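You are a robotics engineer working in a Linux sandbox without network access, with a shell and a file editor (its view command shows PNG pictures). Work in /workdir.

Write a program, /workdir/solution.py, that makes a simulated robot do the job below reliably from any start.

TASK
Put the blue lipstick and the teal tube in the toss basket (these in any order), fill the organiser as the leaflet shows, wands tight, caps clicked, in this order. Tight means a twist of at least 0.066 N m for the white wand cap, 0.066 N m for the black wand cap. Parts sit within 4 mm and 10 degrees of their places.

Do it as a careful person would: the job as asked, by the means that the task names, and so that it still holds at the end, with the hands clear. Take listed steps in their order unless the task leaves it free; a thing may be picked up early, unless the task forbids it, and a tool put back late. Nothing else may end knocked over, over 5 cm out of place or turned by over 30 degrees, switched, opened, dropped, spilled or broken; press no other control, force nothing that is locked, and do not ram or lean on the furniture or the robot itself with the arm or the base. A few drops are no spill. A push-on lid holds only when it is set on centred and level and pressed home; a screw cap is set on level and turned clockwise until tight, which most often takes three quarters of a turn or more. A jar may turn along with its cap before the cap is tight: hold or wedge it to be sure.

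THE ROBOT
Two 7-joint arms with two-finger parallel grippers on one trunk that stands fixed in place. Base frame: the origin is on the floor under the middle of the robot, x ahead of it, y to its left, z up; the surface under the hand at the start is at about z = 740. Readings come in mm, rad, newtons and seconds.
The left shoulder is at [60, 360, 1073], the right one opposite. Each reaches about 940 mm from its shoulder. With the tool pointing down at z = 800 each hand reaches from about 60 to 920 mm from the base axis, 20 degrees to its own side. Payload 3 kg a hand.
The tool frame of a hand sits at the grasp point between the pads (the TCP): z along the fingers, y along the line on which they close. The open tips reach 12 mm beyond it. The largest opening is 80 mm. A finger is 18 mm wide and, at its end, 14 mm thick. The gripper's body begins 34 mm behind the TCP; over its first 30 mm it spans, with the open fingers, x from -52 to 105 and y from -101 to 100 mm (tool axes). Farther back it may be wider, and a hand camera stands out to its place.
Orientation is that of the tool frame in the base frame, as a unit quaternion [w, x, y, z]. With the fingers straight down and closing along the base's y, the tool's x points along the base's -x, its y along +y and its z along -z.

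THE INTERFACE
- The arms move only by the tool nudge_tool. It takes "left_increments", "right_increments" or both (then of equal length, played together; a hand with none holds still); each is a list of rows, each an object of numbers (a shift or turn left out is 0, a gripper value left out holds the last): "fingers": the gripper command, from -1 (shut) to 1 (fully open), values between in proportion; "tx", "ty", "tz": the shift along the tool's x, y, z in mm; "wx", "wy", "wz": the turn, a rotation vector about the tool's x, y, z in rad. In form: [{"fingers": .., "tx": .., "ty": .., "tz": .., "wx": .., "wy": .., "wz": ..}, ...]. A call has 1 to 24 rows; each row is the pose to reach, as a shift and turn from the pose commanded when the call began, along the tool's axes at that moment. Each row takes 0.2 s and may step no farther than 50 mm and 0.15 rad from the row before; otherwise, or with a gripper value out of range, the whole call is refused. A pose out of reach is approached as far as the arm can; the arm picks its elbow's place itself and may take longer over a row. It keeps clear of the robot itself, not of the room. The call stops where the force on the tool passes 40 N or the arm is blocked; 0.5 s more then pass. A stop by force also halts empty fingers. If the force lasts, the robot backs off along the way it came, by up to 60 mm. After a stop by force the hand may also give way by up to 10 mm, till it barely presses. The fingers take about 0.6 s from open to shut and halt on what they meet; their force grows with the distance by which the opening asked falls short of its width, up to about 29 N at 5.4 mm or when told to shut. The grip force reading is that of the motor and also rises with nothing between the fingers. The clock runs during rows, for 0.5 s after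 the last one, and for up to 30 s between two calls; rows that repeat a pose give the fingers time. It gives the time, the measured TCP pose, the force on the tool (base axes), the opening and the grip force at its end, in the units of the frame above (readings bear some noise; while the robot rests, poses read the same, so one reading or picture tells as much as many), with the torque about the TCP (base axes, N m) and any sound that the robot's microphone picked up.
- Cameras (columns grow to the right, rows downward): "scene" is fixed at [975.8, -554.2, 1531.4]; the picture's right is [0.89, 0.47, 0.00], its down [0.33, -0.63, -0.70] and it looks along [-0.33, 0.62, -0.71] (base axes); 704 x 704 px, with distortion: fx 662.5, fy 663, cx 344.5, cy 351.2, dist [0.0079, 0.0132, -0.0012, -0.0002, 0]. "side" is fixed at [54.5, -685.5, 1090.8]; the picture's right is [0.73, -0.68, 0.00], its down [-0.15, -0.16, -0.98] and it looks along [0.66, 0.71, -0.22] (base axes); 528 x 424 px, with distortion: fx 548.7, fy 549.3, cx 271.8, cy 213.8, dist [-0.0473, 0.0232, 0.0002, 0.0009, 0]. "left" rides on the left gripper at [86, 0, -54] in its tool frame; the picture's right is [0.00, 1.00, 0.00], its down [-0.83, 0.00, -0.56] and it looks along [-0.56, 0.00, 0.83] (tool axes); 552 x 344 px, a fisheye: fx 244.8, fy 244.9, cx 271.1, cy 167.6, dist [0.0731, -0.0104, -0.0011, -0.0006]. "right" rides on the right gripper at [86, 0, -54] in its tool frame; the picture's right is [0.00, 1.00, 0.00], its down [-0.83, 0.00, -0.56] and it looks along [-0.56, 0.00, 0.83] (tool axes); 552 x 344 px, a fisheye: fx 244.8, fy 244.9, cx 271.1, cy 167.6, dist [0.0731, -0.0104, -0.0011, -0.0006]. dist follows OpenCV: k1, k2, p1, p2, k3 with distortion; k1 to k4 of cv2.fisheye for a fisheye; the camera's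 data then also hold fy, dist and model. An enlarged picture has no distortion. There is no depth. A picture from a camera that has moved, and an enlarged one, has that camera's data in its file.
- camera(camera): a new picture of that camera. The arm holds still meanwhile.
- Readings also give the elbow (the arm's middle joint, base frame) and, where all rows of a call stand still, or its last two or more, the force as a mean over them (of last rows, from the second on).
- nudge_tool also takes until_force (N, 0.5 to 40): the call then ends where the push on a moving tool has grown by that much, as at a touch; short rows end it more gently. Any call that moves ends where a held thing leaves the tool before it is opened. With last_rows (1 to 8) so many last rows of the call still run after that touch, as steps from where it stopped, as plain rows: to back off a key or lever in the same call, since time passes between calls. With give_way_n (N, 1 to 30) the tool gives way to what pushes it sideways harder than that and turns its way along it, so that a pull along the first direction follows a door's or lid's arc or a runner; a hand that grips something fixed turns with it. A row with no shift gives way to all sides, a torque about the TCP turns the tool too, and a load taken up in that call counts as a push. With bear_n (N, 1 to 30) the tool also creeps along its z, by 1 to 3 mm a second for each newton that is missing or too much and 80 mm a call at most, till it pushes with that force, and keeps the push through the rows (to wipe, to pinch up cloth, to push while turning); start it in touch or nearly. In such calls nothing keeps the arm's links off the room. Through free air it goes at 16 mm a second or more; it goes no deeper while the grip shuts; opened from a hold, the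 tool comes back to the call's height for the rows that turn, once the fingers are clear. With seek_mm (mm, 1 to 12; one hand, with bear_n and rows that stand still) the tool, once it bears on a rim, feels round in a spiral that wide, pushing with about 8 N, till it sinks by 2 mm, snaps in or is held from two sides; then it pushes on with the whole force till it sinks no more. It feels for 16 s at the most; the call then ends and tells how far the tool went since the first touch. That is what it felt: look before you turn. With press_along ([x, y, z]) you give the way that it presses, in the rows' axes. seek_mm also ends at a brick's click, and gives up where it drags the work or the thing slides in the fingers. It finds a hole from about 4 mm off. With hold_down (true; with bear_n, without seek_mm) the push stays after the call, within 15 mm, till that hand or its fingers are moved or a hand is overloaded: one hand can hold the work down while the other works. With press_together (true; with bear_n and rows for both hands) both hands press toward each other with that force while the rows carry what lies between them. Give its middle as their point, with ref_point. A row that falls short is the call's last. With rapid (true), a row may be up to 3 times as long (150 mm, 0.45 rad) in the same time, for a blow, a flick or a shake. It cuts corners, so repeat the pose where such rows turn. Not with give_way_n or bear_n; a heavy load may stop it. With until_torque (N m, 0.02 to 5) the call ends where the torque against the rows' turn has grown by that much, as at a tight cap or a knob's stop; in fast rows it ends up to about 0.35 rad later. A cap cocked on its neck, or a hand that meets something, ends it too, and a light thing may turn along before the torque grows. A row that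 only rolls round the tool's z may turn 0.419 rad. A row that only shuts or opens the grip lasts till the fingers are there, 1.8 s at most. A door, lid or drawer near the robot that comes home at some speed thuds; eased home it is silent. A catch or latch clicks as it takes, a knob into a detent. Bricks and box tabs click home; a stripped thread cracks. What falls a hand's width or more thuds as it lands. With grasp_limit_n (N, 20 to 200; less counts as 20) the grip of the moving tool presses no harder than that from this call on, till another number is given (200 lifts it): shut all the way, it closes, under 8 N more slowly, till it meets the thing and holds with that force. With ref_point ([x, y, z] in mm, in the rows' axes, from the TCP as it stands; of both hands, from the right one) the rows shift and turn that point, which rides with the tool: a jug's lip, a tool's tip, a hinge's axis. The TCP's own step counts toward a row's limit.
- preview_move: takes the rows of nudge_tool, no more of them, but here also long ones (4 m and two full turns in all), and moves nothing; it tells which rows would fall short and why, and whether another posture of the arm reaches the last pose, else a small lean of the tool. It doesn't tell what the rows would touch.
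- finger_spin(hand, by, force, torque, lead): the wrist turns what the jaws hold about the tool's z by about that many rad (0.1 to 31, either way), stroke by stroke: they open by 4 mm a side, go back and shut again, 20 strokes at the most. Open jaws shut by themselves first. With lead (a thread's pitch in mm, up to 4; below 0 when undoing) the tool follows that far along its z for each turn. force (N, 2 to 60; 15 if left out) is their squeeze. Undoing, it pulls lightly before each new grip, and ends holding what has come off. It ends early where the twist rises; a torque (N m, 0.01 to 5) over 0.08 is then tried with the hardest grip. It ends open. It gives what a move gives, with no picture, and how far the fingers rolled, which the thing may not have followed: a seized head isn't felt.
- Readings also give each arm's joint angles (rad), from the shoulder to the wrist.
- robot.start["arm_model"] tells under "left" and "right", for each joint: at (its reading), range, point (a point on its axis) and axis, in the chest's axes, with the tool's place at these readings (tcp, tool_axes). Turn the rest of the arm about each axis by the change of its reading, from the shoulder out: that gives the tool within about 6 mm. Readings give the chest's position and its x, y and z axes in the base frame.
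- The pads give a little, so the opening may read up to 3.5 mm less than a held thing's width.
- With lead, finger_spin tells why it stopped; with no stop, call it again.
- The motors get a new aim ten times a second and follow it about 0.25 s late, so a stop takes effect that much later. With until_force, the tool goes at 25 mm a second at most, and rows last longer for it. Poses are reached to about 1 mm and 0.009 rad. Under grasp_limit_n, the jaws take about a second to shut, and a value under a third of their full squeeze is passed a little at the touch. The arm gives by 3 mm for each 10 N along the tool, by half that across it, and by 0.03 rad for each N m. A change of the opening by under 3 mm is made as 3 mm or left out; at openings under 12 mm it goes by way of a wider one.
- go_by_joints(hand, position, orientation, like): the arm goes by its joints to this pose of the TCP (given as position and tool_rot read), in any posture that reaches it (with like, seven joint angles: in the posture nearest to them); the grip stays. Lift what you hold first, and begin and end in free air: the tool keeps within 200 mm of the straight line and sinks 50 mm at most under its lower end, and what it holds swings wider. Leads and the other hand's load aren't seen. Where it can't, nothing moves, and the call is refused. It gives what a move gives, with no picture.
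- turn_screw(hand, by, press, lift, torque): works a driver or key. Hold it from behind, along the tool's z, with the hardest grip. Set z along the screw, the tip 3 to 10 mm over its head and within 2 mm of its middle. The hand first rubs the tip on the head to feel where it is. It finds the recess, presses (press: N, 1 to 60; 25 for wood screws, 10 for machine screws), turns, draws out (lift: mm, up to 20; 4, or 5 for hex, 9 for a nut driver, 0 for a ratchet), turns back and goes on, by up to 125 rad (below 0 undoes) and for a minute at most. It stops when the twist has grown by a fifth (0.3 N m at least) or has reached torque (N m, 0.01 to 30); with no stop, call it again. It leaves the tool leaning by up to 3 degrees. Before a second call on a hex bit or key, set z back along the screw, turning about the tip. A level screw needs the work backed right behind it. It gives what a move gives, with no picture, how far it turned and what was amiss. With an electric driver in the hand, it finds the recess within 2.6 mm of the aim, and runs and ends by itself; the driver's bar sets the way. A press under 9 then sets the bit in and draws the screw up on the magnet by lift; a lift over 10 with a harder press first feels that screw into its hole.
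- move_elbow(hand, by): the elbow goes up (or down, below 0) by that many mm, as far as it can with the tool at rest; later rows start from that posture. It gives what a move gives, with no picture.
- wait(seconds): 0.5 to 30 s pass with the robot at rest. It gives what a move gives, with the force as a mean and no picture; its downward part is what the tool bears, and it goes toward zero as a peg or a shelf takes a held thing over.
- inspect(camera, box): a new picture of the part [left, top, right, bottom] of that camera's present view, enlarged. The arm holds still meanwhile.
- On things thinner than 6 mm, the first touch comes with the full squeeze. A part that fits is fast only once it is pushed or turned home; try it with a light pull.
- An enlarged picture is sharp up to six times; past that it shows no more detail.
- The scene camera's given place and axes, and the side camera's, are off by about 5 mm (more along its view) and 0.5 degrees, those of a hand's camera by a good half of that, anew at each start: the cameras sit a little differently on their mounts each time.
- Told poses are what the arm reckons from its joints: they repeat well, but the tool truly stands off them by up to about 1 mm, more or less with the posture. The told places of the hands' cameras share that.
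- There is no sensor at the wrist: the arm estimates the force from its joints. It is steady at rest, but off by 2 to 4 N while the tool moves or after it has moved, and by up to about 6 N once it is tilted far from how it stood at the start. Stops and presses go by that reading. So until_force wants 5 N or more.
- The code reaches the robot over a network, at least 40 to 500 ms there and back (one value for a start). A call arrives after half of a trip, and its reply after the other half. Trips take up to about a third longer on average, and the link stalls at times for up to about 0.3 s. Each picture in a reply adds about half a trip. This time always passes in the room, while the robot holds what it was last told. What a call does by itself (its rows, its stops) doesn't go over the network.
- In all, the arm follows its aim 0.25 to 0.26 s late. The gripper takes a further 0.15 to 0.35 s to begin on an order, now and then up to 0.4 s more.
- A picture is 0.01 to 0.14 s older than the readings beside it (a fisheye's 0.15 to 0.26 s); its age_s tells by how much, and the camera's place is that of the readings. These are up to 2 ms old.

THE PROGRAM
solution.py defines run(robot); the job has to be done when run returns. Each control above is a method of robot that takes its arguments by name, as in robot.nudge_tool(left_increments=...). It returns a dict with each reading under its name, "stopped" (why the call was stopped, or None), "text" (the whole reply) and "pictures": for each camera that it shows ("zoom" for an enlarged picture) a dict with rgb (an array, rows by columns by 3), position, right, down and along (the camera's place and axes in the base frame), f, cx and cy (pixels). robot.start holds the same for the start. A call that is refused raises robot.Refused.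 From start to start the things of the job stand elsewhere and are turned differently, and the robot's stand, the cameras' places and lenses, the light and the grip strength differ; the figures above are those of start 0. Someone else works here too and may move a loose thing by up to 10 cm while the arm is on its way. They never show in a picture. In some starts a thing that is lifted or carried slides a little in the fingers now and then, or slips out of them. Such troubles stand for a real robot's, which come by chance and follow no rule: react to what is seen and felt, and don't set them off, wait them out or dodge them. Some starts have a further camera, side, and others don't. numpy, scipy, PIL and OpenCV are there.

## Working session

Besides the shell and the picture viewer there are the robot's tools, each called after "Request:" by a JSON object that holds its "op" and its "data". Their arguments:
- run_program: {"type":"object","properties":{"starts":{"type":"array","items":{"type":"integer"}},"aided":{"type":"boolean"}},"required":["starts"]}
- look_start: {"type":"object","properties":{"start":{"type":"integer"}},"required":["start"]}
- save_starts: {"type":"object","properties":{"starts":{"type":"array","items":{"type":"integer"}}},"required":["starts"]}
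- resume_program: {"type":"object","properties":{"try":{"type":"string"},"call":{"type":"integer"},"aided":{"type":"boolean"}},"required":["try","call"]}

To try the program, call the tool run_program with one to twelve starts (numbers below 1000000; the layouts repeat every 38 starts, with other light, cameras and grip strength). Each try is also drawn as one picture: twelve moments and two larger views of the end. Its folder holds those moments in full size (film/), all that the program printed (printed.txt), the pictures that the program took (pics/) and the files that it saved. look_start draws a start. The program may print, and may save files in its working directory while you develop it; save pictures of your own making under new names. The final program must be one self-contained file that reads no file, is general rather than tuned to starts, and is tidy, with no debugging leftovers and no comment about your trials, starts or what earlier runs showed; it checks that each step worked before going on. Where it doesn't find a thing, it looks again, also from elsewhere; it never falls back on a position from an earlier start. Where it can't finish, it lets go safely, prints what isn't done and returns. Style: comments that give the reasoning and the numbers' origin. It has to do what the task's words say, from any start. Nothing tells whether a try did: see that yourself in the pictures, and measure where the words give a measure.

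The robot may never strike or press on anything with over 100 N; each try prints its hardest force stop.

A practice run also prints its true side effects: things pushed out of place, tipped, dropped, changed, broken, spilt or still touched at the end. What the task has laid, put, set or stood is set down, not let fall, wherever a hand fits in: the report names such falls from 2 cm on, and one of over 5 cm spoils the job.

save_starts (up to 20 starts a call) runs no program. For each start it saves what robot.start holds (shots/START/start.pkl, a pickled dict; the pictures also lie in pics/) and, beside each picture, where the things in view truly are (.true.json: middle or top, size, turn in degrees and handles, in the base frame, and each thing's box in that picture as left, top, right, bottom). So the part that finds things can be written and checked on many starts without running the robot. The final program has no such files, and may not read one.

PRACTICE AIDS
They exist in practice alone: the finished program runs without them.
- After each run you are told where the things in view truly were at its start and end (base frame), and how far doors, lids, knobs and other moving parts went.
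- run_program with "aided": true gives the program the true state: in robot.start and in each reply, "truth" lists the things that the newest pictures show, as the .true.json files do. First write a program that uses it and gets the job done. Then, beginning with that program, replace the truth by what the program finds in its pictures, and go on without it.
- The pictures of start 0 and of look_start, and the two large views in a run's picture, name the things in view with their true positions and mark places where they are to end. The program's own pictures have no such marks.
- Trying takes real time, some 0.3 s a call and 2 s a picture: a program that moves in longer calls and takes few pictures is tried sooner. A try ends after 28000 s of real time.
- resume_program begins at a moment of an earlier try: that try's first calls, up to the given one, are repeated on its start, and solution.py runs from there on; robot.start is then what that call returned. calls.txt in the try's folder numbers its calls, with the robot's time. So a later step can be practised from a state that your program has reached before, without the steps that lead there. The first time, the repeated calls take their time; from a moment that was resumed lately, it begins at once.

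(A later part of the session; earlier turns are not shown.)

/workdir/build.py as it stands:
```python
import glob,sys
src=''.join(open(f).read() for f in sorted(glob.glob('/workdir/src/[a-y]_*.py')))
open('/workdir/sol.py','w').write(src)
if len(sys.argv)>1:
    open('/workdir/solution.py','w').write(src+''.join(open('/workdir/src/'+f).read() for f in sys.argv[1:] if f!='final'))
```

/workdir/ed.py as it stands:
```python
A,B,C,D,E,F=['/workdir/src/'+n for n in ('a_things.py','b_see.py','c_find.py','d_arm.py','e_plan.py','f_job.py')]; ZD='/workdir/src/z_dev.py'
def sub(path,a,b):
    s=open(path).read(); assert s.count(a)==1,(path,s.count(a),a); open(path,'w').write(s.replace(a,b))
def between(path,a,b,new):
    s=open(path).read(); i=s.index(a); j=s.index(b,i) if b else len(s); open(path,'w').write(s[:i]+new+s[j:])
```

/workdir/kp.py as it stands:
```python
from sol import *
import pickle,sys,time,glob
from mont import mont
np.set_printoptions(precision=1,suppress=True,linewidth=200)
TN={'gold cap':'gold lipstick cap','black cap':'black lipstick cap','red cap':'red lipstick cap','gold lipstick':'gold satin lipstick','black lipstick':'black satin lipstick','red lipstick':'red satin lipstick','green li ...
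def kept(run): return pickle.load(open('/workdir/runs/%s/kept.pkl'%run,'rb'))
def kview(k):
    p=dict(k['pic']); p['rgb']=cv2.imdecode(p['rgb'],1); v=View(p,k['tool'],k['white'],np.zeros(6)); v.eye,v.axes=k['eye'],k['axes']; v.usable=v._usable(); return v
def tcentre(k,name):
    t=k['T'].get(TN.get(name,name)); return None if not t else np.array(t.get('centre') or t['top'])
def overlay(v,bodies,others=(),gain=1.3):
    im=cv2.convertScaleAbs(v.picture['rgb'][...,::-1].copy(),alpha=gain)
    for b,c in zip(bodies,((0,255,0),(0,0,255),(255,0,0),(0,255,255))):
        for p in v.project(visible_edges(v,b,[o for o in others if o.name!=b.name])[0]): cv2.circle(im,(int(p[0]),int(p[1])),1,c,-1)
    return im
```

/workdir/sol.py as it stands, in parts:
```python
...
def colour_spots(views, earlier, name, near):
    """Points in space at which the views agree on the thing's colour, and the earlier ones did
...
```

```bash
cd /workdir && cat fd.py; echo ----; cat t40.py; echo ----; cat o1.txt o2.txt | cut -c1-190
```

```text
"""Falls of the collection runs: list of dicts(run,name,survey,close,low,T)"""
from kp import *
import re
def falls(pat='025_*'):
    out=[]
    for d in sorted(glob.glob('/workdir/runs/'+pat)):
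        run=d.split('/')[-1]; K=kept(run); log=open(d+'/log.txt').read()
        names=[re.sub(r' \{.*','',l.split('FELL ')[1]).replace('unknown ','') for l in log.split('\n') if 'FELL ' in l]
        tags=sorted({k['tag'] for k in K if k['tag'].startswith('survey')},key=lambda t:int(t[6:]))
        leaflet=np.array(re.search(r'found \[(.*?)\]',log).group(1).split(),float),np.eye(3)
        ns=[]; n=0
        for l in log.split('\n'):
            m=re.search(r'#(\d+)',l)
            if m: n=int(m.group(1))
            if 'FELL ' in l: ns.append(n)
        for name,n in zip(names,ns):
            t=min(tags,key=lambda t:abs([k for k in K if k['tag']==t][0]['n']-n)); S=[k for k in K if k['tag']==t]
            out.append(dict(run=run,name=name,survey=S,close=[k for k in K if k['tag']=='close '+name],low=[k for k in K if k['tag']=='low '+name],T=S[0]['T'],leaflet=leaflet))
    return out
if __name__=='__main__':
    F=falls(); pickle.dump(F,open('falls.pkl','wb'))
    for i,f in enumerate(F):
        t=f['T'].get(TN.get(f['name'],f['name'])); 
        if t and (t['tilt'] or t['foot_top_z'][0]>760 and 'cap' not in f['name'] or abs(t['foot_top_z'][0]-770)<1): print(i,f['run'][5:],f['name'],t['tilt'],len(f['close']),len(f['low']),end=' | ')
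def known(f,found={}):
    """what the job would know: upright things from the truth, the big ones from the room"""
    K={n:Body(n,a,b) for n,a,b in f['survey'][0]['others'] if n in('organiser','basket','stand') or n=='black wand cap' and a[2]>745 and TN.get(n,n) not in f['T']}
    for n in ORDER:
        t=f['T'].get(TN.get(n,n))
        if n==f['name'] or not t: continue
        if t['tilt']<6: K[n]=resting(n,np.array(t['centre'])-t['size'][2]/2*Z if 0 else (*t['centre'][:2],t['foot_top_z'][0]),t['yaw']+90*(n=='teal tube'))
        elif (f['run'],n) in found: K[n]=found[f['run'],n]
    K.pop(f['name'],None)
    return K
----
from fd import *
F=pickle.load(open('falls.pkl','rb')); found={}; ims=[]; out={}
sel=[int(a) for a in sys.argv[2:]]; part=sys.argv[1]
for i,f in enumerate(F):
    c=tcentre(f,f['name']); n=f['name']
    if c is None or not f['close'] or sel and i not in sel or part in'01' and (i<45)!=(part=='0'): continue
    t=f['T'][TN.get(n,n)]
    K=known(f,found); sheet=leaflet_points(*f['leaflet']); t0=time.time(); H=[b.skin for m,b in K.items() if m not in('organiser','basket')]+[sheet]
    V=[kview(k).without(H) for k in f['survey']]
    S=[p for s,p in colour_spots(V,n,c,6) if np.linalg.norm(p-c)<50] or [c]
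    C=[kview(k) for k in f['close']]
    R=fit_anyhow(C,n,S[0],[],list(K.values()),sheet); b=R.body
    if t['tilt']>5: found[f['run'],n]=b
    lean=b.lean; err=np.linalg.norm(b.middle-c); out[i]=b.foot,b.axes
    bad=err>3.5 or abs(lean-t['tilt'])>6
    print(i,n[:9],'t%d l%.0f e%.1f q%.2f'%(t['tilt'],lean,err,R.quality),'h%.2f'%R.matches if not isinstance(R.matches,list) else '','BAD' if bad else '','%.0fs'%(time.time()-t0),end=' | ',flush=True)
    if sel: ims+=[overlay(v,[b],K.values()) for v in C]
pickle.dump(out,open('found%s.pkl'%part,'wb'))
if ims: mont(ims,8 if len(ims)>16 else 4,230 if len(ims)>16 else 400)
----
Traceback (most recent call last):
  File "/workdir/t40.py", line 10, in <module>
    S=[p for s,p in colour_spots(V,n,c,6) if np.linalg.norm(p-c)<50] or [c]
                    ~~~~~~~~~~~~^^^^^^^^^
  File "/workdir/sol.py", line 825, in colour_spots
    score = blend(views, image, grid, doubt=1) - 0.8 * blend(earlier, image, grid, doubt=1)
            ~~~~~^^^^^^^^^^^^^^^^^^^^^^^^^^^^^
  File "/workdir/sol.py", line 578, in blend
    total, weight = total + worth * view.read(image_of(view), pixels), weight + worth
                                              ~~~~~~~~^^^^^^
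  File "/workdir/sol.py", line 823, in image
    return cv2.dilate(view.colour(telling_part(name).colour), np.ones((3, 3)))
                                  ~~~~~~~~~~~~^^^^^^
  File "/workdir/sol.py", line 809, in telling_part
    return max((part for part in KINDS[name].parts if part.colour not in PALE), key=lambda part: part.z1 - part.z0)
                                 ~~~~~^^^^^^
TypeError: unhashable type: 'numpy.ndarray'
Traceback (most recent call last):
  File "/workdir/t40.py", line 10, in <module>
    S=[p for s,p in colour_spots(V,n,c,6) if np.linalg.norm(p-c)<50] or [c]
                    ~~~~~~~~~~~~^^^^^^^^^
  File "/workdir/sol.py", line 825, in colour_spots
    score = blend(views, image, grid, doubt=1) - 0.8 * blend(earlier, image, grid, doubt=1)
            ~~~~~^^^^^^^^^^^^^^^^^^^^^^^^^^^^^
  File "/workdir/sol.py", line 578, in blend
    total, weight = total + worth * view.read(image_of(view), pixels), weight + worth
                                              ~~~~~~~~^^^^^^
  File "/workdir/sol.py", line 823, in image
    return cv2.dilate(view.colour(telling_part(name).colour), np.ones((3, 3)))
                                  ~~~~~~~~~~~~^^^^^^
  File "/workdir/sol.py", line 809, in telling_part
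    return max((part for part in KINDS[name].parts if part.colour not in PALE), key=lambda part: part.z1 - part.z0)
                                 ~~~~~^^^^^^
TypeError: unhashable type: 'numpy.ndarray'
```

```bash
cd /workdir && export OMP_NUM_THREADS=1 && python - <<'E'
from ed import *
sub('/workdir/t40.py',"    S=[p for s,p in colour_spots(V,n,c,6) if np.linalg.norm(p-c)<50] or [c]","    S=[p for p,s in itertools.islice(colour_spots(V,[],n,c),6) if np.linalg.norm(p-c)<50] or [c]")
E
python build.py; cat t39.py; cat kp.py; (timeout 560 python t40.py 0 > o1.txt 2>&1 &) ; timeout 560 python t40.py 1 > o2.txt 2>&1; sleep 5; cat o1.txt; echo; cat o2.txt
```

```text
from fd import *
import ds
F=pickle.load(open('falls.pkl','rb')); ranks=[]; E={}; P=pickle.load(open('found0.pkl','rb')); P.update(pickle.load(open('found1.pkl','rb')))
found={}
for i,f in enumerate(F):
    c=tcentre(f,f['name'])
    if c is None or not f['close']: continue
    K=known(f,found); sheet=leaflet_points(*f['leaflet']); t0=time.time()
    if i in P and np.linalg.norm(Body(f['name'],*P[i]).middle-c)<4: found[f['run'],f['name']]=Body(f['name'],*P[i])
    if sys.argv[1:] and str(i) not in sys.argv[1:]: continue
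    if f['run'] not in E: v,B,l=ds.first(f['run']); E={f['run']:[x.without(hulls(B.values(),sheet)) for x in v]}
    V=[kview(k).without(hulls(K.values(),sheet)) for k in f['survey']]
    S=list(itertools.islice(colour_spots(V,E[f['run']],f['name'],c+np.random.default_rng(i).normal(0,60,3)),4)); d=[np.linalg.norm(p-c) for p,s in S]
    r=[j for j in range(len(S)) if d[j]<50]; r=r[0] if r else -1; ranks.append(r)
    if r or 'wand' in f['name']: print(i,f['name'],f['T'][TN.get(f['name'],f['name'])]['tilt'],c,'rank',r,['%.2f %s'%(s,p.astype(int)) for p,s in S[:3]],'%.1fs'%(time.time()-t0))
print(np.bincount(np.array(ranks)+1))
from sol import *
import pickle,sys,time,glob
from mont import mont
np.set_printoptions(precision=1,suppress=True,linewidth=200)
TN={'gold cap':'gold lipstick cap','black cap':'black lipstick cap','red cap':'red lipstick cap','gold lipstick':'gold satin lipstick','black lipstick':'black satin lipstick','red lipstick':'red satin lipstick','green lipstick':'green satin lipstick','organiser':'marble organiser','basket':'toss basket'}
def kept(run): return pickle.load(open('/workdir/runs/%s/kept.pkl'%run,'rb'))
def kview(k):
    p=dict(k['pic']); p['rgb']=cv2.imdecode(p['rgb'],1); v=View(p,k['tool'],k['white'],np.zeros(6)); v.eye,v.axes=k['eye'],k['axes']; v.usable=v._usable(); return v
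def tcentre(k,name):
    t=k['T'].get(TN.get(name,name)); return None if not t else np.array(t.get('centre') or t['top'])
def overlay(v,bodies,others=(),gain=1.3):
    im=cv2.convertScaleAbs(v.picture['rgb'][...,::-1].copy(),alpha=gain)
    for b,c in zip(bodies,((0,255,0),(0,0,255),(255,0,0),(0,255,255))):
        for p in v.project(visible_edges(v,b,[o for o in others if o.name!=b.name])[0]): cv2.circle(im,(int(p[0]),int(p[1])),1,c,-1)
    return im
0 blue lips t90 l90 e0.7 q0.72   3s | 1 teal tube t0 l0 e0.3 q0.60   5s | 2 pink lip  t0 l0 e0.6 q0.70   8s | 3 purple li t0 l0 e0.7 q0.72   8s | 5 black lip t40 l90 e27.0 q0.39  BAD 4s | 6 red lipst t90 l90 e0.7 q0.71   3s | 7 green lip t90 l90 e0.8 q0.77 h-2.27  2s | 8 gold cap t0 l31 e15.0 q0.43 h0.50 BAD 3s | 9 black cap t89 l90 e0.4 q0.74 h0.30  2s | 10 red cap t0 l0 e0.2 q0.79 h1.80  2s | 11 blue lips t90 l90 e1.2 q0.71   3s | 12 pink lip  t90 l90 e1.2 q0.61   6s | 13 orange li t0 l0 e0.7 q0.80   6s | 14 purple li t90 l90 e1.6 q0.53   5s | 15 white wan t90 l90 e39.8 q0.21  BAD 7s | 17 gold lips t25 l26 e0.8 q0.89   3s | 18 black lip t0 l0 e0.3 q0.85   3s | 19 red lipst t0 l0 e1.2 q0.84   3s | 20 green lip t0 l0 e0.7 q0.88 h1.59  2s | 21 gold cap t90 l90 e0.9 q0.78 h0.40  2s | 22 black cap t0 l0 e0.3 q0.87 h1.23  2s | 23 red cap t0 l0 e0.4 q0.90 h1.31  2s | 24 blue lips t90 l89 e0.9 q0.65   3s | 25 teal tube t0 l2 e3.3 q0.47   8s | 26 orange li t0 l0 e0.4 q0.78   6s | 27 purple li t0 l0 e0.6 q0.71   8s | 28 brown lip t0 l1 e1.0 q0.79   7s | 30 gold lips t0 l0 e1.1 q0.86   3s | 31 black lip t90 l90 e0.7 q0.77   3s | 32 gold cap t0 l1 e0.9 q0.88 h1.64  3s | 33 black cap t0 l0 e0.7 q0.87 h1.31  1s | 34 red cap t0 l0 e1.0 q0.92 h1.79  1s | 35 blue lips t0 l0 e1.0 q0.90   2s | 36 teal tube t0 l0 e0.9 q0.64   5s | 37 orange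 li t36 l35 e1.8 q0.71   4s | 38 purple li t0 l0 e0.1 q0.65   8s | 39 white wan t0 l0 e18.0 q0.25  BAD 8s | 41 black lip t62 l62 e0.9 q0.83   3s | 42 green lip t0 l0 e0.2 q0.91 h1.17  2s | 43 gold cap t0 l0 e0.3 q0.91 h0.63  2s | 44 black cap t0 l3 e1.4 q0.87 h1.66  2s | 
45 red cap t0 l0 e0.7 q0.86 h1.81  2s | 46 blue lips t0 l0 e1.3 q0.85   2s | 47 teal tube t0 l0 e8.1 q0.38  BAD 5s | 48 pink lip  t0 l0 e1.3 q0.66   8s | 49 orange li t0 l0 e0.5 q0.79   6s | 50 purple li t90 l90 e1.0 q0.57   6s | 51 brown lip t90 l90 e1.3 q0.53   4s | 52 white wan t0 l0 e19.4 q0.17  BAD 7s | 54 red lipst t0 l0 e1.0 q0.82   3s | 55 gold cap t0 l0 e0.5 q0.90 h0.95  3s | 56 black cap t0 l0 e1.0 q0.89 h0.95  3s | 57 red cap t89 l90 e0.8 q0.82 h0.40  3s | 58 blue lips t0 l0 e1.3 q0.89   2s | 59 teal tube t98 l98 e0.9 q0.61   5s | 60 pink lip  t90 l90 e1.5 q0.56   5s | 61 brown lip t0 l90 e36.3 q0.24  BAD 4s | 62 white wan t90 l90 e1.0 q0.51   6s | 63 black wan t0 l1 e1.2 q0.84   7s | 64 black lip t0 l0 e0.3 q0.87   4s | 65 red lipst t0 l0 e0.6 q0.83   5s | 66 green lip t0 l0 e0.9 q0.89 h1.27  3s | 67 gold cap t0 l0 e1.2 q0.90 h0.53  3s | 68 black cap t0 l0 e0.5 q0.78 h1.65  1s | 69 red cap t0 l0 e1.0 q0.88 h1.80  1s | 70 teal tube t0 l0 e0.2 q0.63   6s | 71 pink lip  t0 l0 e0.9 q0.73   8s | 72 purple li t0 l0 e0.5 q0.65   7s | 73 white wan t90 l90 e1.1 q0.63   6s | 74 black wan t90 l90 e0.9 q0.56   5s | 75 gold lips t90 l90 e0.8 q0.72   3s | 76 black lip t0 l0 e0.1 q0.78   2s | 77 red lipst t90 l90 e0.8 q0.65   3s | 78 green lip t0 l0 e0.9 q0.94 h1.98  2s | 79 gold cap t0 l0 e0.5 q0.83 h1.79  1s | 80 black cap t0 l0 e0.3 q0.80 h1.15  2s | 81 red cap t0 l0 e0.1 q0.89 h1.81  2s | 82 blue lips t90 l90 e1.7 q0.73   3s | 83 teal tube t98 l98 e1.7 q0.57   4s | 84 pink lip  t0 l0 e0.7 q0.66   12s |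 85 orange li t0 l0 e1.1 q0.75   5s | 86 brown lip t0 l2 e3.0 q0.60   5s | 87 white wan t90 l90 e1.4 q0.42   5s | 89 gold lips t0 l0 e1.0 q0.79   2s | 90 red lipst t0 l0 e1.5 q0.79   4s | 91 gold cap t0 l1 e1.5 q0.83 h1.62  2s | 92 black cap t0 l0 e1.2 q0.81 h1.66  2s | 
```

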